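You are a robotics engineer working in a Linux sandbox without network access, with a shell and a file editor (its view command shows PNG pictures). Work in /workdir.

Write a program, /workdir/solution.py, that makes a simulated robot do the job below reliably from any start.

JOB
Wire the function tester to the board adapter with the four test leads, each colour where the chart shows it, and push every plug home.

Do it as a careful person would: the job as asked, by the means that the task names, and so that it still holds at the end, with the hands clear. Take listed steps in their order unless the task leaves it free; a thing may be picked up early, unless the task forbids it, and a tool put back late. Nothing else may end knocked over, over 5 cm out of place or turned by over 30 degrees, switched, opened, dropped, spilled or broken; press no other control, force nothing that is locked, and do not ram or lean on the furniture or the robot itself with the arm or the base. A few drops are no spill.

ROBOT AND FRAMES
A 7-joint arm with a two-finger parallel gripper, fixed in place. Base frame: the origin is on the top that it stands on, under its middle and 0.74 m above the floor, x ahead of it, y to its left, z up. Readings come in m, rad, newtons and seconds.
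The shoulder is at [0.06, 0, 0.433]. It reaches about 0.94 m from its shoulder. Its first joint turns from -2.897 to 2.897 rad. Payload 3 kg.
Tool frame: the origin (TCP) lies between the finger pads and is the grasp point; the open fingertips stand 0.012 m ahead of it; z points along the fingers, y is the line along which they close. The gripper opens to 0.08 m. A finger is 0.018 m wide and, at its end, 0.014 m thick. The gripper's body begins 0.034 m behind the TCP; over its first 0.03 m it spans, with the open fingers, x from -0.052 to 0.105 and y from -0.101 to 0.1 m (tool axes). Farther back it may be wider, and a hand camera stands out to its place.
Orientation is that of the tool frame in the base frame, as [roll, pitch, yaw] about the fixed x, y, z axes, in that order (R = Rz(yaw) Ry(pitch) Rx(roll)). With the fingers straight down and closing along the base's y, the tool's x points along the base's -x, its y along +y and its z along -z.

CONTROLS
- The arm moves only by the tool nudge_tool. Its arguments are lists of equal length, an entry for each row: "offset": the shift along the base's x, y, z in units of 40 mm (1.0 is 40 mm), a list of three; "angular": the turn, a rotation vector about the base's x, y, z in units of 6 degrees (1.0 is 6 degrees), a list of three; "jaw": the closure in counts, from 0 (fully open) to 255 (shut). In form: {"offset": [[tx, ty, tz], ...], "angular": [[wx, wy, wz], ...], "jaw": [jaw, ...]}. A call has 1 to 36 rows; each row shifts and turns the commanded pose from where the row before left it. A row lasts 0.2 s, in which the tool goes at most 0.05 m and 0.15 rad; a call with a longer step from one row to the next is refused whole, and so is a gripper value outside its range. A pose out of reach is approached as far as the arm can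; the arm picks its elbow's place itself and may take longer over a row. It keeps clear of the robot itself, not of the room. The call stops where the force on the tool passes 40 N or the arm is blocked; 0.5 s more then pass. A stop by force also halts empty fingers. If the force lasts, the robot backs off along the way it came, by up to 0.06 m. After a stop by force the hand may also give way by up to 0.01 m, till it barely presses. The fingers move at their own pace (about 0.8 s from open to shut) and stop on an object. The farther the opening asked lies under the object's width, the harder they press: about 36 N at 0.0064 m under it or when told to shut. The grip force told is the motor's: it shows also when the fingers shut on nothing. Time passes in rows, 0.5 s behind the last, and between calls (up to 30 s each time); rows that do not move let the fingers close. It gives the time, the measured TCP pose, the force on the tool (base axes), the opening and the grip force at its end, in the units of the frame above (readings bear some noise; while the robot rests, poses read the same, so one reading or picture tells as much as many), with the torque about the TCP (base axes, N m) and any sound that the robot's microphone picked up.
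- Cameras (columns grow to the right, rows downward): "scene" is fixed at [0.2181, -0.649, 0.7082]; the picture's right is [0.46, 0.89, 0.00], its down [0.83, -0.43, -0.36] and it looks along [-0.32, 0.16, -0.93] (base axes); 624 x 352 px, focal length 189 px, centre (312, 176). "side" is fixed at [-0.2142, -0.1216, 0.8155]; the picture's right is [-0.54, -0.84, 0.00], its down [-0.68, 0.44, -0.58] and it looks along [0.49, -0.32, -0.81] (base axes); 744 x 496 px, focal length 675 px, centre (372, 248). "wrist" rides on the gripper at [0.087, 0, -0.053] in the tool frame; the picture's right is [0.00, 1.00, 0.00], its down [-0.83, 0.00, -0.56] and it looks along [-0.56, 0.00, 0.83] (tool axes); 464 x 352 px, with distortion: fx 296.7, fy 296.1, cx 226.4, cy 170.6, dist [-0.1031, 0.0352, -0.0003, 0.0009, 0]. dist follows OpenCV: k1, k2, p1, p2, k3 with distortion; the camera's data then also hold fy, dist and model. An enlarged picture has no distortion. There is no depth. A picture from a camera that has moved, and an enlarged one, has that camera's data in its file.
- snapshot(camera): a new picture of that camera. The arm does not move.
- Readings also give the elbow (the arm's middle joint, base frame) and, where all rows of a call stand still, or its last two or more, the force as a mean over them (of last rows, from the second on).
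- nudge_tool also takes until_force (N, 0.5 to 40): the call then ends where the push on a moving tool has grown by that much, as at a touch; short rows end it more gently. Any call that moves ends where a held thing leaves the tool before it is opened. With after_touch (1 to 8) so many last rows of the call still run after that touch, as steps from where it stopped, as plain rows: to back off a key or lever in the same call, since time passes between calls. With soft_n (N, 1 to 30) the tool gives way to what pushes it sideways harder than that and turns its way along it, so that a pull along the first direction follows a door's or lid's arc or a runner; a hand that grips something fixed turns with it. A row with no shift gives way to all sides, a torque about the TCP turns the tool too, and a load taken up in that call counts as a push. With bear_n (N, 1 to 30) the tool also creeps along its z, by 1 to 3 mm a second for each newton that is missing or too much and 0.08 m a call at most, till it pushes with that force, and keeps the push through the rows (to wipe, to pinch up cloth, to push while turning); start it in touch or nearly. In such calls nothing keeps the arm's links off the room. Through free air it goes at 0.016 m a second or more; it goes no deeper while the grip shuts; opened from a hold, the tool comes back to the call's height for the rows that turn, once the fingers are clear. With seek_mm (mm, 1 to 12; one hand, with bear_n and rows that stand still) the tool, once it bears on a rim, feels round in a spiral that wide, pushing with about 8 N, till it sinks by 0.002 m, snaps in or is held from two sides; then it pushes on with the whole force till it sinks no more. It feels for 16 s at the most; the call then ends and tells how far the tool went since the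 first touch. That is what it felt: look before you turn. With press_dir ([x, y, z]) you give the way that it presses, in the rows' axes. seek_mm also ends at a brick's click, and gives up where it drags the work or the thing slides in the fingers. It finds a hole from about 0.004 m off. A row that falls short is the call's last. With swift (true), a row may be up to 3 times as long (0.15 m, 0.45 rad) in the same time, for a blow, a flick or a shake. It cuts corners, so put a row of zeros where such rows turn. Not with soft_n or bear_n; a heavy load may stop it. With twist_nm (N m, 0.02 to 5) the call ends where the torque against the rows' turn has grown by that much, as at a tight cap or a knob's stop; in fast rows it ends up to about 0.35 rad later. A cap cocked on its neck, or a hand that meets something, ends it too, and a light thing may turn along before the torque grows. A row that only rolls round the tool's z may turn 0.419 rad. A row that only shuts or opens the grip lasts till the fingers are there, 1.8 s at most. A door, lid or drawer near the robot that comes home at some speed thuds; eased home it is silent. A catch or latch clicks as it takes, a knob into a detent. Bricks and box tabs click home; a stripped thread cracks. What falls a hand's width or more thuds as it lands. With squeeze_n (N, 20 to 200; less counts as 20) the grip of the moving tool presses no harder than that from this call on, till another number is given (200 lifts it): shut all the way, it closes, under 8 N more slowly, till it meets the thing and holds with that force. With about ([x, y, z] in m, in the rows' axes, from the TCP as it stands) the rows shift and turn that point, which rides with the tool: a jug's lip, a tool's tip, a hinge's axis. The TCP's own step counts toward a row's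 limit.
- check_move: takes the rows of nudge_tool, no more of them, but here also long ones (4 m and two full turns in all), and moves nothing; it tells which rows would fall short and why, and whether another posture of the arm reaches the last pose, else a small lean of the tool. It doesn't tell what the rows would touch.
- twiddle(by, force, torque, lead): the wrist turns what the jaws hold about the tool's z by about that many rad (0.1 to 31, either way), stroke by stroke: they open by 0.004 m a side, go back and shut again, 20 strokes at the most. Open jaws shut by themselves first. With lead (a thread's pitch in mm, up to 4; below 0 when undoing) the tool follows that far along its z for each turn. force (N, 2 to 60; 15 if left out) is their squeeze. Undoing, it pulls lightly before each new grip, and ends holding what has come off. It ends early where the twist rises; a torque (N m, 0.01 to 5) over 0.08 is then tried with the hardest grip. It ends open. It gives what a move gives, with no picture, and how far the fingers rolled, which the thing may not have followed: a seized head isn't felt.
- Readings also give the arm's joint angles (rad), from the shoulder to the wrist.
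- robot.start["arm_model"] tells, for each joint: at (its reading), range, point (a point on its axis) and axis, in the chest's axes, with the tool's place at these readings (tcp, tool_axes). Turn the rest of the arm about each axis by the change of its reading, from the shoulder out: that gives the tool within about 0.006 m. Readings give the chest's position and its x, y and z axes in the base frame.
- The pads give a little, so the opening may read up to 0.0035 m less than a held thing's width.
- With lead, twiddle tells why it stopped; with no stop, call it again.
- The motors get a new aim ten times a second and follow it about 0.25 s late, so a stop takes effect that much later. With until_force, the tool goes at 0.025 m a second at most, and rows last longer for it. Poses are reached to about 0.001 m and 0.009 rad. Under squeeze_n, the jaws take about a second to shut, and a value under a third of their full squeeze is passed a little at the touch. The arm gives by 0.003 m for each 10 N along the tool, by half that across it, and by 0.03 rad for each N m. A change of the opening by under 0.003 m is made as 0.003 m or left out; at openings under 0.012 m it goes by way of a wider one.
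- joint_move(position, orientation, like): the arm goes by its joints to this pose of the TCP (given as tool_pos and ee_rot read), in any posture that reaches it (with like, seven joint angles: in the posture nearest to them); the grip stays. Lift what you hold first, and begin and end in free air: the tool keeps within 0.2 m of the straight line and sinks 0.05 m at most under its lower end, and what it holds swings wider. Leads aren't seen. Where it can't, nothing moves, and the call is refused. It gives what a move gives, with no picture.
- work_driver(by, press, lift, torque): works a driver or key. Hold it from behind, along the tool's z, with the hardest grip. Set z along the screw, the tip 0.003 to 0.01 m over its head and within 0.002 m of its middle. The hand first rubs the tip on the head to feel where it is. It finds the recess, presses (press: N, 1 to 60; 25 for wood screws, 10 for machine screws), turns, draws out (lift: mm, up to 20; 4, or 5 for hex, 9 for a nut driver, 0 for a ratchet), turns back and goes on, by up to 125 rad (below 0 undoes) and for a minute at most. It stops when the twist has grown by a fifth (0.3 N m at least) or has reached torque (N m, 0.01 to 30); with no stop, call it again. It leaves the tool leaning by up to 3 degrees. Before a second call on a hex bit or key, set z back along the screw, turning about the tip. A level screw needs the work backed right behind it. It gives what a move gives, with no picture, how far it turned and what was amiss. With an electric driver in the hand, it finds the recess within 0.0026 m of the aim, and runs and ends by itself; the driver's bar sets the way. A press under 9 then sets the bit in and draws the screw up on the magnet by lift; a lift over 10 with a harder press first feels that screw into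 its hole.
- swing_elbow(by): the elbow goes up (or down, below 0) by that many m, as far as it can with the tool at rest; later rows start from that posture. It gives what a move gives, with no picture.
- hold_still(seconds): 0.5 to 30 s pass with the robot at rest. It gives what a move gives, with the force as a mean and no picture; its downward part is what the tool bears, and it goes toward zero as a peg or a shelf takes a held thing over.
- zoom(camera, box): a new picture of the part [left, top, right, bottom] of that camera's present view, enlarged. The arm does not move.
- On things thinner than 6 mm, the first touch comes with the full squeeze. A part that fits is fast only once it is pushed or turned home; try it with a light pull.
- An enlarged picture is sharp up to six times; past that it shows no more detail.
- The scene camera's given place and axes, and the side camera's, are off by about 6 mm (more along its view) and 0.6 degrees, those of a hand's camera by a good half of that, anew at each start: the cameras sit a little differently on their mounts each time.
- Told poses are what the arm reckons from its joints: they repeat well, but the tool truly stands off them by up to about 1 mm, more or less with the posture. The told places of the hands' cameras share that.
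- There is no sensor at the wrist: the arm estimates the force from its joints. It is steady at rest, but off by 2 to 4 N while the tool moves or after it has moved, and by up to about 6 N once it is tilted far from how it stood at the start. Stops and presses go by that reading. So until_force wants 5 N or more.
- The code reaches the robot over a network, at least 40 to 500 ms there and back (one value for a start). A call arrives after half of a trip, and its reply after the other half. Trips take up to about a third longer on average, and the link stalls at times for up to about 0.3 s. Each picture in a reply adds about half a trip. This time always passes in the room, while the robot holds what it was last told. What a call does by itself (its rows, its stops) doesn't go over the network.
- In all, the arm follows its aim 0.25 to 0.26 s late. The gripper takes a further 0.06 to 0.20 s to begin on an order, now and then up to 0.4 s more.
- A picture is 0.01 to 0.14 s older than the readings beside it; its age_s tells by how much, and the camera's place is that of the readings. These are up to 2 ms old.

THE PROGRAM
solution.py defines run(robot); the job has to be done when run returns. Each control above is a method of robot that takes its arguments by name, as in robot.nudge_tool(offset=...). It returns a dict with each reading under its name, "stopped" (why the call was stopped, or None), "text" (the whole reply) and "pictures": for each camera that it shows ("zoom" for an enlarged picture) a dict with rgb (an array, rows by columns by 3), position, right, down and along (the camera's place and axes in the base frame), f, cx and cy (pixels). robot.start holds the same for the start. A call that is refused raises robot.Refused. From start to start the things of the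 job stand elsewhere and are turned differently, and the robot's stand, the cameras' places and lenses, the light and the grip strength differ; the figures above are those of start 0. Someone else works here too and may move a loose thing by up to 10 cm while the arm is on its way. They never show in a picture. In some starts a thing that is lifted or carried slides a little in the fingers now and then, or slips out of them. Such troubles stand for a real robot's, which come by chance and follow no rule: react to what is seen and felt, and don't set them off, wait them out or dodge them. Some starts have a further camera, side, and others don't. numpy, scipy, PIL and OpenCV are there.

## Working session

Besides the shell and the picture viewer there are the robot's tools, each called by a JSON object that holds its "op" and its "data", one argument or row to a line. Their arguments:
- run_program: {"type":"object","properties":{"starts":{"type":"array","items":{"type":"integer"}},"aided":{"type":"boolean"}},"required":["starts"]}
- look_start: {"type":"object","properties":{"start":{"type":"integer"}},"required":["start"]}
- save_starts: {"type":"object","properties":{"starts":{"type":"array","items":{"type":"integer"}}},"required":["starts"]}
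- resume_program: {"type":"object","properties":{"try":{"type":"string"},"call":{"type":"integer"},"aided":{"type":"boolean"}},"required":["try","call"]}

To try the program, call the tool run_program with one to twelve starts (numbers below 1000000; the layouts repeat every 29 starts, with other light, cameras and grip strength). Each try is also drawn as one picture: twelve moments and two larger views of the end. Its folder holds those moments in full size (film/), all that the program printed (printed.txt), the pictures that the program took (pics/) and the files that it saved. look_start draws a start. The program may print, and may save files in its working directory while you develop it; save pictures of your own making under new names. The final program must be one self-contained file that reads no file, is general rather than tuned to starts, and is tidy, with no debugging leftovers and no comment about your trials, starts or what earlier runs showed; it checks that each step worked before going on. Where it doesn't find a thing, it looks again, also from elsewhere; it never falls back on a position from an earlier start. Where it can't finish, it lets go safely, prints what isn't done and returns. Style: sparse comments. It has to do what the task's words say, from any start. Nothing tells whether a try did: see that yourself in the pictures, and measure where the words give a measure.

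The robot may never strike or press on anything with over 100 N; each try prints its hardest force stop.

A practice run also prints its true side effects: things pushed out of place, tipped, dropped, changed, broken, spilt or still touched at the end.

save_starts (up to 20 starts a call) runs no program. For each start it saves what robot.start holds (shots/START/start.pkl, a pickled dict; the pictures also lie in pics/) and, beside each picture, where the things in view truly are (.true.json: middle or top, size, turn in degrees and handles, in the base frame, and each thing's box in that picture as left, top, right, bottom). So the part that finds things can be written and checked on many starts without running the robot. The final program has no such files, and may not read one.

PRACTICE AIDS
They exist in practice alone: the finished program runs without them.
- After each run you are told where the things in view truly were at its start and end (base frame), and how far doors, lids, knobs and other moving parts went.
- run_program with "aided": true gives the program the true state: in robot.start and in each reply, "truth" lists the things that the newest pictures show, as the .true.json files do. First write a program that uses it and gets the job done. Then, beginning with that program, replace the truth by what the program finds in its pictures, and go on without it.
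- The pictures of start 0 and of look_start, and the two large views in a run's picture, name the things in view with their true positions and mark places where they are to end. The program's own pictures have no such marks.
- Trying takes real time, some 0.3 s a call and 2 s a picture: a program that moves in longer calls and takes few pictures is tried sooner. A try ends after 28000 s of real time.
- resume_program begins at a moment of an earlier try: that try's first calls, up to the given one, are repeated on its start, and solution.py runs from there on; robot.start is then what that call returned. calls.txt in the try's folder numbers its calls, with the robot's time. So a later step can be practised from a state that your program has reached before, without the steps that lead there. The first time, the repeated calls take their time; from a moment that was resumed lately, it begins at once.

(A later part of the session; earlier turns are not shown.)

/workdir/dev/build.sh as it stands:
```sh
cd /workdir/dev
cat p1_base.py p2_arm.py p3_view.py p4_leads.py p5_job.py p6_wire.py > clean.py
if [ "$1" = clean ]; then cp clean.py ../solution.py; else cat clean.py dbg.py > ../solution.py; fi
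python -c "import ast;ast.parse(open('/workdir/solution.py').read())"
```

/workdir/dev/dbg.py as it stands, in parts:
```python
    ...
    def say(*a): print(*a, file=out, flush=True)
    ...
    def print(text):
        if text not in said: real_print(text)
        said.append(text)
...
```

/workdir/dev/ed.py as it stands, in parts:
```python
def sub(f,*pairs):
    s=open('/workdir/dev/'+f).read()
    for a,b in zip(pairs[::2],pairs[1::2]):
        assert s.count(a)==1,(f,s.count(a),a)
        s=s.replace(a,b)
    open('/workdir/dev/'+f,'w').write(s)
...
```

```bash
cd /workdir && cat dev/p3_view.py dev/p4_leads.py dev/dbg.py; cat dev/tr.sh dev/maps.py dev/off.py dev/ed.py
```

```text
# ---------------------------------------------------------------- pictures

class View:
    """A picture and its camera; `fix` corrects the camera's place and turn, in its own axes."""

    def __init__(self, picture, fix=np.zeros(6)):
        self.picture, self.rgb = picture, picture["rgb"]
        told = np.stack([picture["right"], picture["down"], picture["along"]], 1)
        self.eye = picture["position"] + told @ fix[:3]
        self.axes = told @ Rotation.from_rotvec(fix[3:]).as_matrix()
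        self.f, self.centre = picture["f"], np.array([picture["cx"], picture["cy"]]) - 0.5

    def project(self, points):
        local = (points - self.eye) @ self.axes
        return self.centre + self.f * local[..., :2] / np.maximum(local[..., 2:], 0.01)

    def onto(self, pixels, point, normal=UP):
        """Where the pixels' rays meet a plane."""
        rays = ((pixels - self.centre) / self.f) @ self.axes[:, :2].T + self.axes[:, 2]
        return self.eye + rays * ((point - self.eye) @ normal / (rays @ normal))[..., None]

    def metres_per_pixel(self, points):
        return (points - self.eye) @ self.axes[:, 2] / self.f

    def warp(self, image, points):
        pixels = self.project(points).astype(np.float32)
        return cv2.remap(image, pixels[..., 0], pixels[..., 1], cv2.INTER_LINEAR)

    def cover(self, solids):
        """Mask of the pixels that these convex sets of points cover."""
        mask = np.zeros(self.rgb.shape[:2], np.uint8)
        for points in solids:
            cv2.fillConvexPoly(mask, cv2.convexHull(np.round(self.project(points)).astype(np.int32)), 1)
        return mask


def sample(image, pixels):
    return map_coordinates(image, [pixels[..., 1], pixels[..., 0]], order=1, mode="nearest")


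def disc(size):
    size = int(size) // 2 * 2 + 1
    return cv2.getStructuringElement(cv2.MORPH_ELLIPSE, (size, size))


def find_boards(view):
    """Green patches as large as the circuit board on the adapter: (misfit, centre, long axis)."""
    hue, saturation, value = cv2.split(cv2.cvtColor(cv2.GaussianBlur(view.rgb, (0, 0), 0.8), cv2.COLOR_RGB2HSV))
    green = ((hue > 62) & (hue < 90) & (saturation > 110) & (value > 35)).astype(np.uint8)
    count, labels = cv2.connectedComponents(cv2.morphologyEx(green, cv2.MORPH_CLOSE, disc(5)))
    boards = []
    for label in range(1, count):
        pixels = np.argwhere(labels == label)[:, ::-1]
        if len(pixels) < 40:
            continue
        points = view.onto(pixels, 0.08 * UP)
        centre, (length, width), angle = cv2.minAreaRect(points[:, :2].astype(np.float32))
        if length < width:
            length, width, angle = width, length, angle + 90
        misfit = abs(length - 0.124) + abs(width - 0.084)
        if misfit < 0.08 and np.hypot(*centre) < 1.0 and view.metres_per_pixel(points).min() > 0:
            boards.append((misfit, np.array([*centre, 0.08]), bearing(np.radians(angle))))
    return boards


def round_patches(view, light):
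    red = cv2.GaussianBlur(view.rgb[..., 0], (0, 0), 0.6)
    found = []
    for threshold in (25, 35, 50, 70, 95, 125, 160):
        mask = (red > threshold) == light
        for outline in cv2.findContours(mask.astype(np.uint8), cv2.RETR_LIST, cv2.CHAIN_APPROX_NONE)[0]:
            if 16 < len(outline) < 400:
                centre, (short, long), _ = cv2.fitEllipse(outline)
                if 0.93 < cv2.contourArea(outline) / (np.pi * short * long / 4 + 1e-9) < 1.05:
                    point = view.onto(np.array(centre), SOCKET_HEIGHT * UP)
                    if 0.014 < (long + 1) * view.metres_per_pixel(point) < 0.025:
                        found.append(point)
    return np.reshape(found, (-1, 3))


def disc_centre(view, point, inward, light):
    """Fits a circle to the rim of the printed disc round a socket; gives its centre's pixel."""
    along, angles = np.cross(inward, UP), np.linspace(0, 2 * np.pi, 48, endpoint=False)
    spokes, radii = np.outer(np.cos(angles), along) + np.outer(np.sin(angles), UP), np.arange(0.006, 0.012, 1e-4)
    design, red = np.c_[np.cos(angles), np.sin(angles), np.ones(48)], view.rgb[..., 0].astype(float)
    for _ in range(3):
        profile = sample(red, view.project(point + radii[:, None] * spokes[:, None]))
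        edge = np.maximum(0, np.gradient(profile, axis=1) * (-1 if light else 1)) ** 2 + 1e-9
        rim = edge @ radii / edge.sum(1)
        a, b, _ = least_squares(lambda x: design @ x - rim, [0, 0, 0.009], loss="cauchy", f_scale=2e-4).x
        point = point + a * along + b * UP
    return view.project(point)


def find_sockets(view, middle, inward, light):
    """Pixels of a box's five sockets, from left to right, or None."""
    along, points = np.cross(inward, UP), round_patches(view, light)
    points = points[np.linalg.norm(points - middle, axis=1) < 0.15]
    best, row = 0.004, None
    for a, b in product(points, repeat=2):
        if abs((b - a) @ along - 4 * SOCKET_PITCH) < 0.012:
            apart = np.linalg.norm(np.linspace(a, b, 5)[:, None] - points, axis=2)
            misfit = apart.min(1).max() + 0.1 * abs(np.linalg.norm(b - a) - 4 * SOCKET_PITCH)
            if misfit < best:
                best, row = misfit, points[apart.argmin(1)]
    return None if row is None else np.array([disc_centre(view, point, inward, light) for point in row])


def socket_row(x, y, angle, height):
    return np.array([x, y, height]) + np.outer(np.arange(-2, 3) * SOCKET_PITCH, np.cross(bearing(angle), UP))


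def adjust(sightings, rows):
    """Fits both socket rows and the hand camera's mounting error to all sightings."""
    def residuals(x):
        errors = []
        for picture, box, pixels in sightings:
            view, points = View(picture, x[8:]), socket_row(*x[4 * box:4 * box + 4])
            errors.append((view.project(points) - pixels) * view.metres_per_pixel(points)[:, None] / 3e-4)
        return np.r_[np.ravel(errors), (x[[3, 7]] - SOCKET_HEIGHT) / 3e-4, x[8:11] / 0.005, x[11:] / 0.008]

    fit = least_squares(residuals, np.r_[np.ravel(rows), np.zeros(6)], x_scale=1e-3, loss="soft_l1")
    return fit.x[:8].reshape(2, 4), fit.x[8:], 3e-4 * np.median(np.abs(fit.fun))


def surroundings(rgb, window, ignore=None):
    """The picture with small things taken out."""
    if ignore is not None and not ignore.all():
        rgb = rgb[tuple(distance_transform_edt(ignore, return_distances=False, return_indices=True))]
    return cv2.medianBlur(np.ascontiguousarray(rgb), min(int(window) // 2 * 2 + 1, 201)).astype(np.float32)


def colour_evidence(rgb, ground):
    """How much each pixel, set against the ground, looks like each lead colour; a lead gives 1 or more."""
    r, g, b = cv2.split(np.log((rgb + np.float32(8)) / (ground + 8)))
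    red, yellow, blue = r - np.maximum(g, b), np.minimum(r, g) - b, (b - (r + g) / 2) / 0.75
    black = -np.max([r, g, b], 0) / 0.9 - np.maximum(0, np.max([red, yellow, blue], 0) - 0.3)
    return np.maximum(0, np.dstack([red, yellow, blue, black]))


def plane_points(corner, right, down, width, height):
    """A grid of millimetres."""
    rows, columns = np.mgrid[:height, :width][..., None] / 1000
    return corner + columns * right + rows * down


def read_chart(view, centre, along, upward):
    """The colour of each used socket, from the chart's row of dots, or None."""
    image = view.warp(view.rgb, plane_points(centre - 0.28 * along + 0.16 * upward, along, -upward, 560, 320))
    dots, colours = [], []
    for colour, layer in zip(COLOURS, cv2.split(colour_evidence(image, surroundings(image, 51)))):
        blobs = cv2.morphologyEx((layer > 0.5).astype(np.uint8), cv2.MORPH_OPEN, disc(9))
        _, _, stats, centres = cv2.connectedComponentsWithStats(blobs)
        for area, spot in zip(stats[1:, cv2.CC_STAT_AREA], centres[1:]):
            if area < 500:
                dots.append(spot)
                colours.append(colour)
    grey, slots = cv2.GaussianBlur(image.mean(2), (0, 0), 2), np.r_[0:5, 5.73:10]
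    best, wiring = 0, None
    for (a, b), first, last in product(product(dots, repeat=2), (0, 1), (8, 9)):
        pitch = (b - a) / (slots[last] - slots[first])
        if not (22 < pitch[0] < 55 and abs(pitch[1]) < 0.3 * pitch[0]):
            continue
        spots = a + np.outer(slots - slots[first], pitch)
        apart = np.linalg.norm(spots[:, None] - dots, axis=2)
        used = apart.min(1) < 0.22 * pitch[0]
        found = {int(k): colours[apart[k].argmin()] for k in np.flatnonzero(used)}
        if sorted((colour, k // 5) for k, colour in found.items()) == sorted(product(COLOURS, (0, 1))):
            whiteness = sample(grey, spots[~used]).min()
            if whiteness > best:
                best, wiring = whiteness, found
    return wiring


def patch(xs, ys):
    return np.array([(x, y, 0) for x in xs for y in ys]) / 1000


# Points of a plug seen from above: those that should show its colour, and those that should not.
BODY = patch(range(-45, -16, 2), (-4, 0, 4))
OUTLINE = [(patch(range(-45, -16, 2), (-4, 4)), 1.0), (patch(range(-70, -49, 2), (0,)), 0.5),
           (patch(range(-10, -1, 2), (-4, 0, 4)), -0.4), (patch(range(-60, -52, 2), (-7, 7)), -0.25),
           (patch(range(-46, -15, 5), (-11, 11)), -0.35)]


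class Bench:
    """A map of the lead colours before the boxes."""

    def __init__(self, origin, inward):
        along = np.cross(inward, UP)
        self.corner = origin - 0.65 * along + 0.15 * inward + PLUG_HALF * UP
        self.axes = np.stack([along, -inward], 1)
        self.points = plane_points(self.corner, along, -inward, 1300, 600)
        self.layers, self.range = np.zeros((600, 1300, 4), np.float32), np.full((600, 1300), np.inf)
        self.anything = self.thick = self.layers.max(2)

    def add(self, view, screens):
        hidden = cv2.dilate(view.cover(corners(block) for block in screens), disc(7))
        distance = np.linalg.norm(self.points - view.eye, axis=2)
        nearer = (view.warp(255 - 255 * hidden, self.points) == 255) & (distance < self.range)
        ground = surroundings(view.rgb, 0.06 * view.f / view.eye[2], hidden)
        evidence = view.warp(np.minimum(1, colour_evidence(view.rgb, ground)), self.points)
        self.layers[nearer], self.range[nearer] = evidence[nearer], distance[nearer]
        self.anything = self.layers.max(2)
        self.thick = cv2.morphologyEx(self.anything, cv2.MORPH_OPEN, disc(9))

    def layer(self, colour):
        return self.layers[..., COLOURS.index(colour)]

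    def at(self, layer, points):
        return sample(layer, (points - self.corner) @ self.axes * 1000)

    def under(self, layer, pose, points):
        """The layer's values at points given in the frame of one or many poses."""
        return self.at(layer, pose.p[..., None, :] + points @ np.swapaxes(pose.R, -1, -2))

    def others(self, colour):
        """The lead colours but this one; black counts less, as shadows pass for it."""
        return np.max([self.layer(other) * (0.65 if other == "black" else 1) for other in COLOURS if other != colour], 0)

    def plugs(self, colour, count):
        layer = np.ascontiguousarray(self.layer(colour))
        layer_or_cover = np.maximum(layer, 0.6 * self.others(colour))
        core = (cv2.blur(layer, (13, 13)) > 0.3) & (cv2.erode(self.anything, disc(7)) > 0.4)
        spots = self.points[::2, ::2][core[::2, ::2]][:4000]
        headings = bearing(np.radians(np.arange(0, 360, 5)))
        poses = Pose(spots[:, None] + BODY_MIDDLE * headings, level(headings))
        score = sum(weight * self.under(layer_or_cover if weight > 0 else layer, poses, points).mean(-1)
                    for points, weight in OUTLINE)
        score[(self.under(self.anything, poses, BODY) > 0.4).mean(-1) < 0.85] = 0
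        score[self.under(layer, poses, BODY).mean(-1) < 0.35] = 0
        found = []
        while len(found) < count and score.size and score.max() > 0.75:
            i, k = np.unravel_index(score.argmax(), score.shape)
            found.append(Pose(poses.p[i, k], poses.R[k]))
            score[distance_to(plug_block(found[-1]), spots) < 0.003] = 0
        return found

    def cable(self, colour, plug):
        """Points a centimetre apart along the cable, from the plug's boot on."""
        path, angle = [plug.p - BOOT_END * plug.R[:, 0]], angle_of(-plug.R[:, 0])
        bends, ahead = np.linspace(-0.6, 0.6, 25), np.arange(0.004, 0.021, 0.002)[:, None]
        while len(path) < LEAD_LENGTH / 0.01:
            rays = path[-1] + bearing(angle + bends)[:, None] * ahead
            support = self.at(self.layer(colour), rays).mean(1) - 0.15 * np.abs(bends)
            if support.max() < 0.2:
                break
            angle += bends[support.argmax()]
            path.append(path[-1] + 0.01 * bearing(angle))


def ring(x, radius):
    return bearing(np.linspace(0, 2 * np.pi, 12, endpoint=False))[:, [2, 0, 1]] * radius + [x, 0, 0]


PLUG_SOLIDS = [
    np.concatenate([corners(Block(np.array([-BODY_MIDDLE, 0, 0]), np.array([0.017, 0.0062, 0.0062]) - bevel))
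                    for bevel in 0.0012 * (1 - np.eye(3))]),
    np.r_[ring(-BODY_END, 0.0046), ring(-BOOT_END, 0.003)]]


def fit_plug(view, colour, guess, spread, screens, nearby=()):
    """Fits the plug's silhouette; `spread` is the doubt in its own x, y, z, roll, pitch and yaw.

    Gives the pose and how much of the silhouette shows the plug's colour."""
    hidden = view.cover(map(corners, screens))
    ignore = view.cover(corners(block._replace(radius=0.003)) for block in (*screens, *nearby, plug_block(guess)))
    ground = surroundings(view.rgb, 0.04 / view.metres_per_pixel(guess.p), ignore)
    tint = np.median(ground / (ground.mean(2, keepdims=True) + 1), (0, 1))
    evidence = colour_evidence(view.rgb, ground.mean(2, keepdims=True) * tint)[..., COLOURS.index(colour)]
    expected = view.cover([guess.p + PLUG_SOLIDS[0] @ guess.R.T]) > hidden
    if not expected.any():
        return guess, 0.0
    evidence = np.minimum(1, evidence / max(0.7, np.median(evidence[expected])))
    weight = (2 * evidence - 1) * (1 - hidden)
    free, spread = np.flatnonzero(spread), np.array(spread, float)

    def moved(x):
        change = np.zeros(6)
        change[free] = x * spread[free]
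        R = guess.R @ Rotation.from_rotvec(change[3:]).as_matrix()
        return Pose(guess.p + guess.R @ change[:3] + BODY_MIDDLE * (R[:, 0] - guess.R[:, 0]), R)

    def silhouette(x):
        plug = moved(x)
        return view.cover(plug.p + solid @ plug.R.T for solid in PLUG_SOLIDS)

    x = np.zeros(len(free))
    area = max(silhouette(x).sum(), 1)
    for size in (1.0, -0.5, 0.2):
        x = minimize(lambda x: 0.002 * x @ x - np.vdot(weight, silhouette(x)) / area, x, method="Nelder-Mead",
                     options=dict(initial_simplex=np.r_[[x], x + size * np.eye(len(x))], xatol=0.02, maxfev=200)).x
    shown = silhouette(x) * (1 - hidden)
    return moved(x), np.vdot(evidence, shown) / max(shown.sum(), 0.3 * area)


def trailed(chain, shifts):
    """Where a plug ends when the first point of the chain that leads to it is dragged by each shift."""
    lengths, chains = np.linalg.norm(np.diff(chain, axis=0), axis=1), np.tile(chain, (len(shifts), 1, 1))
    for _ in range(20):
        chains[:, 0] += shifts / 20
        for i, length in enumerate(lengths):
            link = chains[:, i + 1] - chains[:, i]
            chains[:, i + 1] = chains[:, i] + link * np.minimum(1, length / np.linalg.norm(link, axis=1, keepdims=True))
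    heading = flat(chains[:, -1] - chains[:, -2])
    return Pose(chains[:, -1] + BODY_MIDDLE * heading, level(heading))




# ---- development logging
import pickle, time, traceback
np.set_printoptions(precision=3, suppress=True, linewidth=200)
_run = run
def run(robot):
    LOG = []; out = open('trace.txt', 'w'); state = {}
    def say(*a): print(*a, file=out, flush=True)
    def brief(v):
        if isinstance(v, Pose): return f'P{np.round(v.p*1000,1).tolist()}'
        if isinstance(v, np.ndarray): return str(np.round(v,3).tolist())
        if isinstance(v, float): return f'{v:.4g}'
        if isinstance(v, (tuple, list)): return '(' + ','.join(brief(x) for x in v) + ')'
        if isinstance(v, dict): return '{' + ','.join(f'{k}:{brief(x)}' for k, x in v.items()) + '}'
        return str(v)[:60] if isinstance(v, (str, int, bool, set, np.generic, type(None))) else type(v).__name__
    stack = []
    def wrap_(cls, name, quiet=False):
        f = getattr(cls, name)
        def g(self, *a, **k):
            if cls is Job: state['job'] = self
            if not quiet: say('  ' * len(stack) + '>', name, brief(a) if name in ('connect','drag','sight_plug','note_review') else '')
            stack.append(name)
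            try:
                r = f(self, *a, **k)
            except Setback as e:
                say('  ' * len(stack), '!', e, self.arm.q) if not hasattr(e,'told') else 0; e.told=1; raise
            finally: stack.pop()
            if r is not None and not quiet and name != 'choose': say('  ' * len(stack) + '<', name, brief(r))
            if name == 'picture':
                LOG.append(dict(stack=list(stack), picture=r.picture, tool=tuple(self.arm.pose), gap=self.arm.gap, fix=self.fix, truth=state.get('truth'), args=state.get('args'), open=set(self.open)))
                if 'sight_plug' in stack: say('  ' * len(stack), 'pic', len(LOG) - 1)
            if name == 'plan_sockets': say(brief(self.rolls), self.needs_empty)
            if name == 'survey':
                b, loose = r
                im = (255 * (1 - b.layers @ np.array([[0,1,1],[0,.2,1],[1,.7,0],[1,1,1]]))).clip(0, 255).astype(np.uint8)
                im[~np.isfinite(b.range)] = (200, 255, 200)
                for c in COLOURS:
                    for pl in loose[c]:
                        cv2.polylines(im, [np.round((pl.p + np.array([[0,0,0],[-.014,.009,0],[-.048,.009,0],[-.048,-.009,0],[-.014,-.009,0]]) @ pl.R.T - b.corner) @ b.axes * 1000).astype(np.int32)], True, (0,160,0), 2)
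                state['n'] = state.get('n', 0) + 1
                cv2.imwrite(f'map{state["n"]:02d}.png', im[50:560, 130:1170, ::-1])
            return r
        setattr(cls, name, g)
    for n in 'plan_sockets survey take carry in_hand enter let_go connect drag sight_plug press_again review note_review'.split():
        if hasattr(Job, n): wrap_(Job, n)
    wrap_(Job, 'picture', True)
    for n in ('sight_plug', 'in_hand'):
        def keep(f):
            def g(self, *a, **k):
                state['args'] = [tuple(x) if isinstance(x, Pose) else x for x in a]
                return f(self, *a, **k)
            return g
        setattr(Job, n, keep(getattr(Job, n)))
    class Spy:
        Refused = robot.Refused; start = robot.start; count = 0
        def __getattr__(self, name):
            def call(**k):
                Spy.count += 1
                try: r = getattr(robot, name)(**k)
                except robot.Refused as e:
                    say('   REFUSED', name, str(e)[:200], state['job'].arm.q, np.array(k.get('like', 0))); raise
                if 'truth' in r and name in ('zoom', 'snapshot'): state['truth'] = r['truth']
                if name == 'check_move':
                    if 'fall short' in r['text']: say('   SHORT', r['text'][:200])
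                elif name == 'nudge_tool' or r.get('stopped'):
                    j = state.get('job'); heard = [l for l in r['text'].split('\n') if 'heard' in l or 'sank' in l or 'first touch' in l]
                    extra = {a: b for a, b in k.items() if a in ('until_force', 'seek_mm')}
                    say('  ' * len(stack), f'#{Spy.count} t{r["time"]:.0f}', name[:5], extra or '', np.round(np.array(r['tool_pos']) * 1000, 1), 'F', np.round(r['wrist_force'], 1), 'gap', round(r['finger_gap'] * 1000, 1), (r['stopped'] or '')[:70], [h[:160] for h in heard] or '')
                return r
            return call
    global print
    said = []; import builtins; real_print = builtins.print
    def print(text):
        if text not in said: real_print(text)
        said.append(text)
    try:
        _run(Spy())
    except Exception:
        say(traceback.format_exc()); print(traceback.format_exc()[-400:])
    finally:
        j = state.get('job')
        pickle.dump(dict(log=LOG, **{k: getattr(j, k, None) for k in ('fix', 'origin', 'inward', 'sockets', 'entries', 'wiring')}), open('log.pkl', 'wb'))
        real_print('END open', j and j.open, 'time', j and j.arm.reply['time'], 'calls', Spy.count, 'setbacks', len(said), 'drags', j and j.drawn)
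# compact trace: tr.sh run [from to]
grep -v "> survey\|> choose\| pic \|gap 80\|gap 79\|in_hand\|> carry\|> take\|> let_go\|> sight_plug\|study_chart\|plan_leans" /workdir/runs/$1/trace.txt | sed -e 's/stopped in row \([0-9]*\): the force on the tool changed by as much as was.\{0,5\}/STOP\1 /; s/nudge //; s/until_force/uf/; s/  */ /g; s/, 6.5\]/]/g; s/\(\.[0-9]\)[0-9]\{4,\}/\1/g' | sed -e 's/^\(> connect ([0-9],P\[[^]]*\],[-0-9.]*\),P\[[^,]*, [^,]*, \([^]]*\)\].*/\1 h\2/' | cut -c1-${4:-210} | sed -n "${2:-1},${3:-1000}p"
import sys,cv2,numpy as np
sys.path.insert(0,'/workdir/dev')
from u import mont
r=sys.argv[1];L=[]
for k in sys.argv[2:]:
    im=cv2.imread(f'/workdir/runs/{r}/map{int(k):02d}.png')[50:470,100:940].copy();cv2.putText(im,k,(5,410),0,1,(0,0,0),2)
    L.append(cv2.resize(im,None,fx=.6,fy=.6,interpolation=cv2.INTER_AREA))
mont(L,3,'/workdir/v/m.png',rgb=False)
import sys,pickle,time,json;sys.path.insert(0,'/workdir/dev')
from u import mont,start
for f in('p1_base','p2_arm','p3_view','p4_leads'): exec(open(f'/workdir/dev/{f}.py').read())
exec(open('/workdir/dev/p5_job.py').read()+open('/workdir/dev/p6_wire.py').read())
np.set_printoptions(precision=3,suppress=True,linewidth=200)
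def load(r):
    d=pickle.load(open(f'/workdir/runs/{r}/log.pkl','rb'));s=int(r.split('start')[1])
    class R: start=start(s%29)
    j=Job(R);j.fix=d['fix'];j.place_boxes([d['sockets'][2],d['sockets'][7]],d['inward'])
    j.sockets,j.entries,j.wiring=d['sockets'],d['entries'],d['wiring'];j.open=set(j.wiring)
    return j,d
def sub(f,*pairs):
    s=open('/workdir/dev/'+f).read()
    for a,b in zip(pairs[::2],pairs[1::2]):
        assert s.count(a)==1,(f,s.count(a),a)
        s=s.replace(a,b)
    open('/workdir/dev/'+f,'w').write(s)
def between(f,a,b,new):
    s=open('/workdir/dev/'+f).read()
    i=s.index(a);j=s.index(b,i) if b else len(s)
    open('/workdir/dev/'+f,'w').write(s[:i]+new+s[j:])
```

{"op": "run_program", "data": {
  "starts": [0,17,6],
  "aided": true
}}

```text
start 0: the program crashed; ended at 43 s after 36 calls; force stops 0; side effects: none; picture: runs/013_start0/film.png
truly, at the start (base frame, m): red test lead middle [0.2, -0.493, 0.003]; red test plug middle [0.264, -0.357, 0.007], turned -46.0 degrees; red test plug middle [0.34, -0.437, 0.007], turned -46.0 degrees; black test lead middle [0.054, -0.325, 0.003]; black test plug middle [0.099, -0.183, 0.007], turned -40.0 degrees; black test plug middle [0.186, -0.251, 0.007], turned -40.0 degrees; yellow test lead middle [0.401, -0.623, 0.003]; yellow test plug middle [0.478, -0.495, 0.007], turned -53.0 degrees; yellow test plug middle [0.545, -0.582, 0.007], turned -53.0 degrees; blue test lead middle [0.094, -0.366, 0.004]; blue test plug middle [0.149, -0.232, 0.007], turned -42.0 degrees; blue test plug middle [0.234, -0.303, 0.007], turned -40.0 degrees
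truly, at the end (base frame, m): red test lead middle [0.2, -0.493, 0.003]; red test plug middle [0.264, -0.357, 0.007], turned -46.0 degrees; red test plug middle [0.34, -0.437, 0.007], turned -46.0 degrees; black test lead middle [0.054, -0.325, 0.003]; black test plug middle [0.099, -0.183, 0.007], turned -40.0 degrees; black test plug middle [0.186, -0.251, 0.007], turned -40.0 degrees; yellow test lead middle [0.401, -0.623, 0.003]; yellow test plug middle [0.478, -0.495, 0.007], turned -53.0 degrees; yellow test plug middle [0.545, -0.582, 0.007], turned -53.0 degrees; blue test lead middle [0.094, -0.366, 0.004]; blue test plug middle [0.149, -0.232, 0.007], turned -42.0 degrees; blue test plug middle [0.234, -0.303, 0.007], turned -40.0 degrees
END open {0, 1, 3, 4, 5, 6, 8, 9} time 42.6 calls 36 setbacks 0 drags []
Traceback (most recent call last):
  File "solution.py", line 1244, in run
    _run(Spy())
    ~~~~^^^^^^^
  File "solution.py", line 1164, in run
    job.wire()
    ~~~~~~~~^^
  File "solution.py", line 1142, in wire
    self.plan_sockets()
    ~~~~~~~~~~~~~~~~~^^
  File "solution.py", line 1188, in g
    if not quiet: say('  ' * len(stack) + '>', name, brief(a) if name in ('connect','drag','sight_plug','note_review') else '')
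                  ~~~^^^^^^^^^^^^^^^^^^^^^^^^^^^^^^^^^^^^^^^^^^^^^^^^^^^^^^^^^^^^^^^^^^^^^^^^^^^^^^^^^^^^^^^^^^^^^^^^^^^^^^^^^^
  File "solution.py", line 1175, in say
    def say(*a): print(*a, file=out, flush=True)
                 ~~~~~^^^^^^^^^^^^^^^^^^^^^^^^^^
TypeError: print() got an unexpected keyword argument 'file'

During handling of the above exception, another exception occurred:

Traceback (most recent call last):
  File "solution.py", line 1246, in run
    say(traceback.format_exc()); print(traceback.format_exc()[-400:])
    ~~~^^^^^^^^^^^^^^^^^^^^^^^^
  File "solution.py", line 1175, in say
    def say(*a): print(*a, file=out, flush=True)
                 ~~~~~^^^^^^^^^^^^^^^^^^^^^^^^^^
TypeError: print() got an unexpected keyword argument 'file'

start 17: the program crashed; ended at 82 s after 39 calls; force stops 0; side effects: none; picture: runs/013_start17/film.png
truly, at the start (base frame, m): red test lead middle [0.284, -0.237, 0.003]; red test plug middle [0.178, -0.339, 0.007], turned 108.0 degrees; red test plug middle [0.131, -0.239, 0.007], turned 112.0 degrees; black test lead middle [0.195, -0.7, 0.003]; black test plug middle [0.086, -0.803, 0.007], turned 112.0 degrees; black test plug middle [0.045, -0.701, 0.007], turned 112.0 degrees; yellow test lead middle [0.356, -0.184, 0.004]; yellow test plug middle [0.215, -0.185, 0.009], turned 65.0 degrees; yellow test plug middle [0.24, -0.077, 0.007], turned 64.0 degrees; blue test lead middle [0.272, -0.544, 0.003]; blue test plug middle [0.128, -0.587, 0.007], turned 85.0 degrees; blue test plug middle [0.137, -0.477, 0.007], turned 85.0 degrees; wiring chart middle [-0.162, -0.379, 0.133], turned 90.0 degrees
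truly, at the end (base frame, m): red test lead middle [0.284, -0.237, 0.003]; red test plug middle [0.178, -0.339, 0.007], turned 108.0 degrees; red test plug middle [0.131, -0.239, 0.007], turned 112.0 degrees; black test lead middle [0.195, -0.7, 0.003]; black test plug middle [0.086, -0.803, 0.007], turned 112.0 degrees; black test plug middle [0.045, -0.701, 0.007], turned 112.0 degrees; yellow test lead middle [0.356, -0.184, 0.004]; yellow test plug middle [0.215, -0.185, 0.009], turned 65.0 degrees; yellow test plug middle [0.24, -0.077, 0.007], turned 64.0 degrees; blue test lead middle [0.272, -0.544, 0.003]; blue test plug middle [0.128, -0.587, 0.007], turned 85.0 degrees; blue test plug middle [0.137, -0.477, 0.007], turned 85.0 degrees
END open {0, 1, 3, 4, 5, 6, 8, 9} time 81.5 calls 39 setbacks 0 drags []
Traceback (most recent call last):
  File "solution.py", line 1244, in run
    _run(Spy())
    ~~~~^^^^^^^
  File "solution.py", line 1164, in run
    job.wire()
    ~~~~~~~~^^
  File "solution.py", line 1142, in wire
    self.plan_sockets()
    ~~~~~~~~~~~~~~~~~^^
  File "solution.py", line 1188, in g
    if not quiet: say('  ' * len(stack) + '>', name, brief(a) if name in ('connect','drag','sight_plug','note_review') else '')
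                  ~~~^^^^^^^^^^^^^^^^^^^^^^^^^^^^^^^^^^^^^^^^^^^^^^^^^^^^^^^^^^^^^^^^^^^^^^^^^^^^^^^^^^^^^^^^^^^^^^^^^^^^^^^^^^
  File "solution.py", line 1175, in say
    def say(*a): print(*a, file=out, flush=True)
                 ~~~~~^^^^^^^^^^^^^^^^^^^^^^^^^^
TypeError: print() got an unexpected keyword argument 'file'

During handling of the above exception, another exception occurred:

Traceback (most recent call last):
  File "solution.py", line 1246, in run
    say(traceback.format_exc()); print(traceback.format_exc()[-400:])
    ~~~^^^^^^^^^^^^^^^^^^^^^^^^
  File "solution.py", line 1175, in say
    def say(*a): print(*a, file=out, flush=True)
                 ~~~~~^^^^^^^^^^^^^^^^^^^^^^^^^^
TypeError: print() got an unexpected keyword argument 'file'

start 6: the program crashed; ended at 44 s after 36 calls; force stops 0; side effects: none; picture: runs/013_start6/film.png
truly, at the start (base frame, m): red test lead middle [0.635, -0.232, 0.004]; red test plug middle [0.52, -0.135, 0.007], turned 28.0 degrees; red test plug middle [0.617, -0.083, 0.007], turned 28.0 degrees; black test lead middle [0.253, -0.193, 0.003]; black test plug middle [0.171, -0.068, 0.007], turned 12.0 degrees; black test plug middle [0.278, -0.045, 0.007], turned 12.0 degrees; yellow test lead middle [0.702, -0.271, 0.002]; yellow test plug middle [0.603, -0.158, 0.007], turned 20.0 degrees; yellow test plug middle [0.706, -0.12, 0.007], turned 20.0 degrees; blue test lead middle [0.521, -0.167, 0.004]; blue test plug middle [0.415, -0.06, 0.007], turned 24.0 degrees; blue test plug middle [0.516, -0.016, 0.007], turned 24.0 degrees
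truly, at the end (base frame, m): red test lead middle [0.635, -0.232, 0.004]; red test plug middle [0.52, -0.135, 0.007], turned 28.0 degrees; red test plug middle [0.617, -0.083, 0.007], turned 28.0 degrees; black test lead middle [0.253, -0.193, 0.003]; black test plug middle [0.171, -0.068, 0.007], turned 12.0 degrees; black test plug middle [0.278, -0.045, 0.007], turned 12.0 degrees; yellow test lead middle [0.702, -0.271, 0.002]; yellow test plug middle [0.603, -0.158, 0.007], turned 20.0 degrees; yellow test plug middle [0.706, -0.12, 0.007], turned 20.0 degrees; blue test lead middle [0.521, -0.167, 0.004]; blue test plug middle [0.415, -0.06, 0.007], turned 24.0 degrees; blue test plug middle [0.516, -0.016, 0.007], turned 24.0 degrees
END open {0, 1, 3, 4, 5, 6, 8, 9} time 43.9 calls 36 setbacks 0 drags []
Traceback (most recent call last):
  File "solution.py", line 1244, in run
    _run(Spy())
    ~~~~^^^^^^^
  File "solution.py", line 1164, in run
    job.wire()
    ~~~~~~~~^^
  File "solution.py", line 1142, in wire
    self.plan_sockets()
    ~~~~~~~~~~~~~~~~~^^
  File "solution.py", line 1188, in g
    if not quiet: say('  ' * len(stack) + '>', name, brief(a) if name in ('connect','drag','sight_plug','note_review') else '')
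                  ~~~^^^^^^^^^^^^^^^^^^^^^^^^^^^^^^^^^^^^^^^^^^^^^^^^^^^^^^^^^^^^^^^^^^^^^^^^^^^^^^^^^^^^^^^^^^^^^^^^^^^^^^^^^^
  File "solution.py", line 1175, in say
    def say(*a): print(*a, file=out, flush=True)
                 ~~~~~^^^^^^^^^^^^^^^^^^^^^^^^^^
TypeError: print() got an unexpected keyword argument 'file'

During handling of the above exception, another exception occurred:

Traceback (most recent call last):
  File "solution.py", line 1246, in run
    say(traceback.format_exc()); print(traceback.format_exc()[-400:])
    ~~~^^^^^^^^^^^^^^^^^^^^^^^^
  File "solution.py", line 1175, in say
    def say(*a): print(*a, file=out, flush=True)
                 ~~~~~^^^^^^^^^^^^^^^^^^^^^^^^^^
TypeError: print() got an unexpected keyword argument 'file'
```

```bash
cd /workdir/dev && python - <<'E'
from ed import *
sub('dbg.py',"def say(*a): print(*a, file=out, flush=True)","def say(*a): out.write(' '.join(map(str, a)) + '\\n'); out.flush()")
E
sh build.sh
```

```text
(no output)
```

{"op": "run_program", "data": {
  "starts": [0,17,6],
  "aided": true
}}

```text
start 0: the program ran to its end; ended at 1129 s after 754 calls; force stops 0; side effects: none; picture: runs/014_start0/film.png
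truly, at the start (base frame, m): red test lead middle [0.2, -0.493, 0.003]; red test plug middle [0.264, -0.357, 0.007], turned -46.0 degrees; red test plug middle [0.34, -0.437, 0.007], turned -46.0 degrees; black test lead middle [0.054, -0.325, 0.003]; black test plug middle [0.099, -0.183, 0.007], turned -40.0 degrees; black test plug middle [0.186, -0.251, 0.007], turned -40.0 degrees; yellow test lead middle [0.401, -0.623, 0.003]; yellow test plug middle [0.478, -0.495, 0.007], turned -53.0 degrees; yellow test plug middle [0.545, -0.582, 0.007], turned -53.0 degrees; blue test lead middle [0.094, -0.366, 0.004]; blue test plug middle [0.149, -0.232, 0.007], turned -42.0 degrees; blue test plug middle [0.234, -0.303, 0.007], turned -40.0 degrees
truly, at the end (base frame, m): red test lead middle [0.252, -0.377, 0.018]; red test plug middle [0.222, -0.181, 0.036], turned -44.0 degrees; red test plug middle [0.441, -0.4, 0.036], turned -46.0 degrees; black test lead middle [0.233, -0.402, 0.014]; black test plug middle [0.236, -0.387, 0.007], turned -43.0 degrees; black test plug middle [0.25, -0.21, 0.036], turned -44.0 degrees; yellow test lead middle [0.261, -0.414, 0.018]; yellow test plug middle [0.307, -0.266, 0.036], turned -45.0 degrees; yellow test plug middle [0.413, -0.372, 0.036], turned -45.0 degrees; blue test lead middle [0.333, -0.46, 0.016]; blue test plug middle [0.335, -0.294, 0.036], turned -45.0 degrees; blue test plug middle [0.526, -0.485, 0.036], turned -45.0 degrees
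Trying again: the pin did not find the socket.
Trying again: the cable was not caught.
Trying again: no plug can be taken or drawn free.
END open {8} time 1128.4 calls 754 setbacks 15 drags ['blue', 'blue', 'black', 'black', 'black', 'black', 'black', 'black', 'black']

start 17: the program ran to its end; ended at 957 s after 521 calls; force stops 0; side effects: none; picture: runs/014_start17/film.png
truly, at the start (base frame, m): red test lead middle [0.284, -0.237, 0.003]; red test plug middle [0.178, -0.339, 0.007], turned 108.0 degrees; red test plug middle [0.131, -0.239, 0.007], turned 112.0 degrees; black test lead middle [0.195, -0.7, 0.003]; black test plug middle [0.086, -0.803, 0.007], turned 112.0 degrees; black test plug middle [0.045, -0.701, 0.007], turned 112.0 degrees; yellow test lead middle [0.356, -0.184, 0.004]; yellow test plug middle [0.215, -0.185, 0.009], turned 65.0 degrees; yellow test plug middle [0.24, -0.077, 0.007], turned 64.0 degrees; blue test lead middle [0.272, -0.544, 0.003]; blue test plug middle [0.128, -0.587, 0.007], turned 85.0 degrees; blue test plug middle [0.137, -0.477, 0.007], turned 85.0 degrees; wiring chart middle [-0.162, -0.379, 0.133], turned 90.0 degrees
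truly, at the end (base frame, m): red test lead middle [0.184, -0.447, 0.016]; red test plug middle [0.07, -0.615, 0.036], turned 90.0 degrees; red test plug middle [0.07, -0.305, 0.036], turned 90.0 degrees; black test lead middle [0.171, -0.402, 0.025]; black test plug middle [0.07, -0.225, 0.036], turned 90.0 degrees; black test plug middle [0.07, -0.575, 0.036], turned 90.0 degrees; yellow test lead middle [0.203, -0.425, 0.017]; yellow test plug middle [0.071, -0.495, 0.036], turned 90.0 degrees; yellow test plug middle [0.072, -0.345, 0.036], turned 90.0 degrees; blue test lead middle [0.193, -0.335, 0.016]; blue test plug middle [0.071, -0.455, 0.036], turned 90.0 degrees; blue test plug middle [0.071, -0.185, 0.036], turned 90.0 degrees; wiring chart middle [-0.162, -0.379, 0.133], turned 90.0 degrees
Trying again: the plug was not reached.
Trying again: the hand was stopped on its way.
END open set() time 956.0 calls 521 setbacks 2 drags ['yellow', 'red', 'black', 'black']

start 6: the program ran to its end; ended at 1269 s after 907 calls; force stops 0; side effects: none; picture: runs/014_start6/film.png
truly, at the start (base frame, m): red test lead middle [0.635, -0.232, 0.004]; red test plug middle [0.52, -0.135, 0.007], turned 28.0 degrees; red test plug middle [0.617, -0.083, 0.007], turned 28.0 degrees; black test lead middle [0.253, -0.193, 0.003]; black test plug middle [0.171, -0.068, 0.007], turned 12.0 degrees; black test plug middle [0.278, -0.045, 0.007], turned 12.0 degrees; yellow test lead middle [0.702, -0.271, 0.002]; yellow test plug middle [0.603, -0.158, 0.007], turned 20.0 degrees; yellow test plug middle [0.706, -0.12, 0.007], turned 20.0 degrees; blue test lead middle [0.521, -0.167, 0.004]; blue test plug middle [0.415, -0.06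, 0.007], turned 24.0 degrees; blue test plug middle [0.516, -0.016, 0.007], turned 24.0 degrees
truly, at the end (base frame, m): red test lead middle [0.446, -0.087, 0.017]; red test plug middle [0.285, 0.029, 0.036], turned 0.0 degrees; red test plug middle [0.595, 0.029, 0.036], turned 0.0 degrees; black test lead middle [0.321, -0.193, 0.003]; black test plug middle [0.174, -0.07, 0.007], turned 40.0 degrees; black test plug middle [0.359, -0.074, 0.007], turned 31.0 degrees; yellow test lead middle [0.654, -0.146, 0.013]; yellow test plug middle [0.603, -0.159, 0.007], turned 21.0 degrees; yellow test plug middle [0.555, 0.029, 0.036], turned 0.0 degrees; blue test lead middle [0.581, -0.095, 0.017]; blue test plug middle [0.445, 0.029, 0.036], turned 0.0 degrees; blue test plug middle [0.715, 0.029, 0.036], turned 0.0 degrees
Trying again: no plug can be taken or drawn free.
Trying again: the plug does not lie where it was seen.
END open {1, 3, 8} time 1268.8 calls 907 setbacks 22 drags ['black']
```

```bash
cd /workdir; sh dev/tr.sh 014_start0 1 400 170 | grep -v "^ *#" | head -120
```

```text
> plan_sockets 
{0:0.3,1:0,3:0,4:0,5:0,6:0,8:0,9:0} {0: set(), 1: set(), 3: set(), 4: set(), 5: set(), 6: set(), 8: set(), 9: set()}
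< survey (Bench,{red:(P[361.1, -414.3],P[284.7, -335.0]),yellow:(P[503.1, -477.9],P[567.9, -562.0]),blue:(P[251.7, -279.4],P[171.7, -210.5]),black:(P[206.4, -225.7],P[120
> connect (6,(0,P[361.1, -414.3],0,P[-32.5, 0.0, 20.3]),[-1.152, 0.626, 0.103, 2.177, 0.513, 0.479, -2.324])
 < sight_plug (P[359.6, -414.7],0.9283)
 < sight_plug (P[393.4, -444.1, 57.2],0.9049)
 > enter 
< survey (Bench,{red:(P[284.7, -335.0]),yellow:(P[503.1, -477.9],P[567.9, -562.0]),blue:(P[251.7, -279.4],P[170.2, -211.9]),black:(P[206.4, -225.7],P[120.2, -159.2])})
> connect (0,(0,P[284.7, -335.0],0,P[-32.5, 0.0, 20.3]),[-0.784, 0.503, -0.254, 2.456, 1.029, 0.488, -2.784])
 < sight_plug (P[282.8, -334.6],0.9299)
 < sight_plug (P[174.4, -224.8, 58.9],0.8917)
 > enter 
< survey (Bench,{red:(),yellow:(P[503.1, -477.9],P[567.9, -562.0]),blue:(P[251.7, -279.4],P[171.7, -210.5]),black:(P[120.2, -159.2],P[207.8, -224.3])})
> connect (3,(0,P[503.1, -477.9],0,P[-32.5, 0.0, 20.3]),[-0.949, 0.845, 0.034, 1.74, 0.496, 0.606, -1.955])
 < sight_plug (P[500.7, -476.2],0.8995)
 < sight_plug (P[258.9, -308.9, 59.4],0.8801)
 > enter 
< survey (Bench,{red:(),yellow:(P[530.8, -563.3]),blue:(P[251.7, -279.4],P[170.2, -211.9]),black:(P[120.2, -159.2],P[207.8, -224.3])})
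> connect (5,(0,P[530.8, -563.3],0,P[-32.5, 0.0, 20.3]),[-0.968, 0.932, 0.063, 1.636, 0.422, 0.386, -1.138])
 < sight_plug (P[530.9, -563.5],0.9106)
 < sight_plug (P[366.1, -415.5, 57.3],0.8893)
 > enter 
< survey (Bench,{red:(),yellow:(),blue:(P[254.5, -279.5],P[170.2, -211.9]),black:(P[120.2, -159.2],P[207.8, -224.3])})
> connect (9,(1,P[254.5, -279.5],0,P[-31.7, 0.0, 22.6]),[-1.463, 0.428, 0.353, 2.678, 0.605, 0.226, -2.604])
 < sight_plug (P[252.4, -278.8],0.9353)
 < sight_plug (P[478.3, -529.0, 56.2],0.8861)
 > enter 
< survey (Bench,{red:(),yellow:(),blue:(P[143.7, -225.6]),black:(P[120.2, -159.2],P[204.3, -229.7])})
> drag (P[325.1, -490.6, 13.0],[0.064, -0.064, 0.0],[-1.603, 0.752, 0.465, 2.081, -0.733, 0.475, -3.283])
< survey (Bench,{red:(),yellow:(),blue:(P[185.1, -296.1]),black:(P[120.2, -159.2],P[255.2, -326.5])})
> connect (4,(1,P[185.1, -296.1],0,P[-31.7, 0.0, 22.6]),[-1.155, 0.42, -0.001, 2.594, -0.076, 0.427, -3.177])
 < sight_plug (P[186.6, -296.5],0.9269)
 < sight_plug (P[289.0, -338.4, 55.1],0.7833)
 > enter 
 ! the pin did not find the socket [-0.7 0.616 -0.136 2.417 1.276 0.365 -2.84 ]
< survey (Bench,{red:(),yellow:(),blue:(P[183.7, -294.7]),black:(P[120.2, -159.2],P[286.6, -344.3])})
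> connect (4,(1,P[183.7, -294.7],0,P[-31.7, 0.0, 22.6]),[-1.146, 0.417, -0.011, 2.6, -0.069, 0.423, -3.184])
 < sight_plug (P[185.9, -294.7],0.9149)
 < sight_plug (P[288.8, -338.6, 55.1],0.7871)
 > enter 
 ! the pin did not find the socket [-0.679 0.616 -0.152 2.419 1.223 0.365 -2.765]
< survey (Bench,{red:(),yellow:(),blue:(P[183.7, -294.7]),black:(P[120.2, -159.2],P[282.9, -339.0])})
> connect (4,(1,P[183.7, -294.7],0,P[-31.7, 0.0, 22.6]),[-1.163, 0.418, 0.003, 2.6, -0.084, 0.424, -3.173])
 < sight_plug (P[186.5, -293.9],0.9124)
 < sight_plug (P[288.4, -338.1, 55.6],0.7851)
 > enter 
 ! the pin did not find the socket [-0.688 0.613 -0.126 2.426 1.288 0.316 -2.843]
< survey (Bench,{red:(),yellow:(),blue:(P[188.9, -290.6]),black:(P[120.2, -159.2],P[282.9, -339.0])})
> connect (4,(1,P[188.9, -290.6],0,P[-31.7, 0.0, 22.6]),[-1.118, 0.416, -0.026, 2.604, 0.019, 0.422, -3.169])
 < sight_plug (P[187.1, -293.3],0.9157)
 < sight_plug (P[288.2, -339.0, 57.0],0.7778)
 > enter 
> review 
 > note_review (0,0.0,0.9073)
 > note_review (3,0.0,0.8893)
 > note_review (4,-0.0,0.7292)
< survey (Bench,{red:(),yellow:(),blue:(P[342.0, -277.8]),black:(P[120.2, -159.2],P[282.0, -343.1])})
> drag (P[298.4, -355.3, 13.0],[-0.035, -0.035, 0.0],[-1.023, 0.485, 0.022, 2.559, -0.102, 0.099, -2.074])
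< survey (Bench,{red:(),yellow:(),blue:(P[305.2, -314.6]),black:(P[120.2, -159.2],P[276.4, -343.1])})
> connect (4,(1.2,P[305.2, -314.6],-0.2,P[-32.5, 0.0, 20.3]),[-1.085, 0.482, 0.087, 2.485, 0.774, 0.358, -2.605])
 < sight_plug (P[304.0, -311.6],0.9127)
 < sight_plug (P[288.6, -336.4, 57.9],0.8955)
 > enter 
< survey (Bench,{red:(),yellow:(),blue:(),black:(P[120.2, -159.2],P[264.0, -355.6])})
> drag (P[117.8, -379.9, 13.0],[-0.064, 0.064, 0.0],[-1.433, 0.442, 0.001, 2.689, -0.055, 0.01, -1.689])
< survey (Bench,{red:(),yellow:(),blue:(),black:(P[217.0, -311.9],P[122.6, -161.6])})
> drag (P[20.5, -240.1, 13.0],[0.141, -0.141, 0.0],[-2.11, 0.432, 0.066, 2.73, -2.185, 0.034, -0.387])
< survey (Bench,{red:(),yellow:(),blue:(),black:(P[242.7, -281.8],P[230.2, -304.6])})
> drag (P[91.2, -394.1, 13.0],[0.099, -0.099, 0.0],[-1.535, 0.452, 0.011, 2.656, -0.143, 0.034, -2.006])
< survey (Bench,{red:(),yellow:(),blue:(),black:(P[206.5, -306.6],P[208.1, -379.3])})
> drag (P[223.7, -562.6, 13.0],[0.099, -0.099, 0.0],[-1.342, 0.71, 0.048, 2.02, -0.079, 0.413, -1.991])
< survey (Bench,{red:(),yellow:(),blue:(),black:(P[264.9, -416.9])})
> connect (1,(1,P[264.9, -416.9],0,P[-31.7, 0.0, 22.6]),[-1.1, 0.631, -0.026, 2.113, 0.069, 0.698, -3.102])
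 < sight_plug (P[264.7, -418.0],0.7288)
 < sight_plug (P[203.5, -252.3, 54.2],0.8556)
 > enter 
< survey (Bench,{red:(),yellow:(),blue:(),black:(P[255.0, -415.8])})
> drag (P[222.6, -291.9, 13.0],[-0.185, -0.077, 0.0],[-1.034, 0.42, 0.123, 2.79, 0.653, -0.082, -0.102])
 ! the cable was not caught [-1.204 0.757 0.23 2.653 0.552 -0.3 -0.096]
< survey (Bench,{red:(),yellow:(),blue:(),black:(P[258.9, -413.3])})
> drag (P[221.8, -271.2, 13.0],[-0.2, 0.0, 0.0],[-2.159, 0.62, 0.751, 2.696, -1.652, 0.409, -0.857])
 ! the cable was not caught [-1.997 0.885 0.553 2.515 -1.955 0.449 -0.637]
< survey (Bench,{red:(),yellow:(),blue:(),black:(P[224.7, -423.4])})
> drag (P[227.4, -247.5, 13.0],[-0.05, 0.0, 0.0],[-1.832, 0.499, 0.5, 2.721, -1.677, 0.233, -0.527])
 ! the cable was not caught [-1.763 0.812 0.41 2.522 -2.042 0.33 -0.23 ]
< survey (Bench,{red:(),yellow:(),blue:(),black:(P[265.6, -379.6])})
< survey (Bench,{red:(),yellow:(),blue:(),black:(P[265.6, -379.6])})
< survey (Bench,{red:(),yellow:(),blue:(),black:(P[264.2, -381.0])})
< survey (Bench,{red:(),yellow:(),blue:(),black:(P[265.6, -379.6])})
< survey (Bench,{red:(),yellow:(),blue:(),black:(P[272.6, -368.9])})
< survey (Bench,{red:(),yellow:(),blue:(),black:(P[265.6, -379.6])})
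< survey (Bench,{red:(),yellow:(),blue:(),black:(P[265.6, -379.6])})
< survey (Bench,{red:(),yellow:(),blue:(),black:(P[264.2, -381.0])})
< survey (Bench,{red:(),yellow:(),blue:(),black:(P[278.3, -366.0])})
```

```bash
cd /workdir && ls runs/014_start0/map*; python dev/maps.py 014_start0 1 3 5 7 8 9 10 11 12 13 14 15 16 17 18
```

```text
runs/014_start0/map01.png
runs/014_start0/map02.png
runs/014_start0/map03.png
runs/014_start0/map04.png
runs/014_start0/map05.png
runs/014_start0/map06.png
runs/014_start0/map07.png
runs/014_start0/map08.png
runs/014_start0/map09.png
runs/014_start0/map10.png
runs/014_start0/map11.png
runs/014_start0/map12.png
runs/014_start0/map13.png
runs/014_start0/map14.png
runs/014_start0/map15.png
runs/014_start0/map16.png
runs/014_start0/map17.png
runs/014_start0/map18.png
runs/014_start0/map19.png
runs/014_start0/map20.png
runs/014_start0/map21.png
runs/014_start0/map22.png
runs/014_start0/map23.png
runs/014_start0/map24.png
runs/014_start0/map25.png
runs/014_start0/map26.png
runs/014_start0/map27.png
runs/014_start0/map28.png
runs/014_start0/map29.png
```

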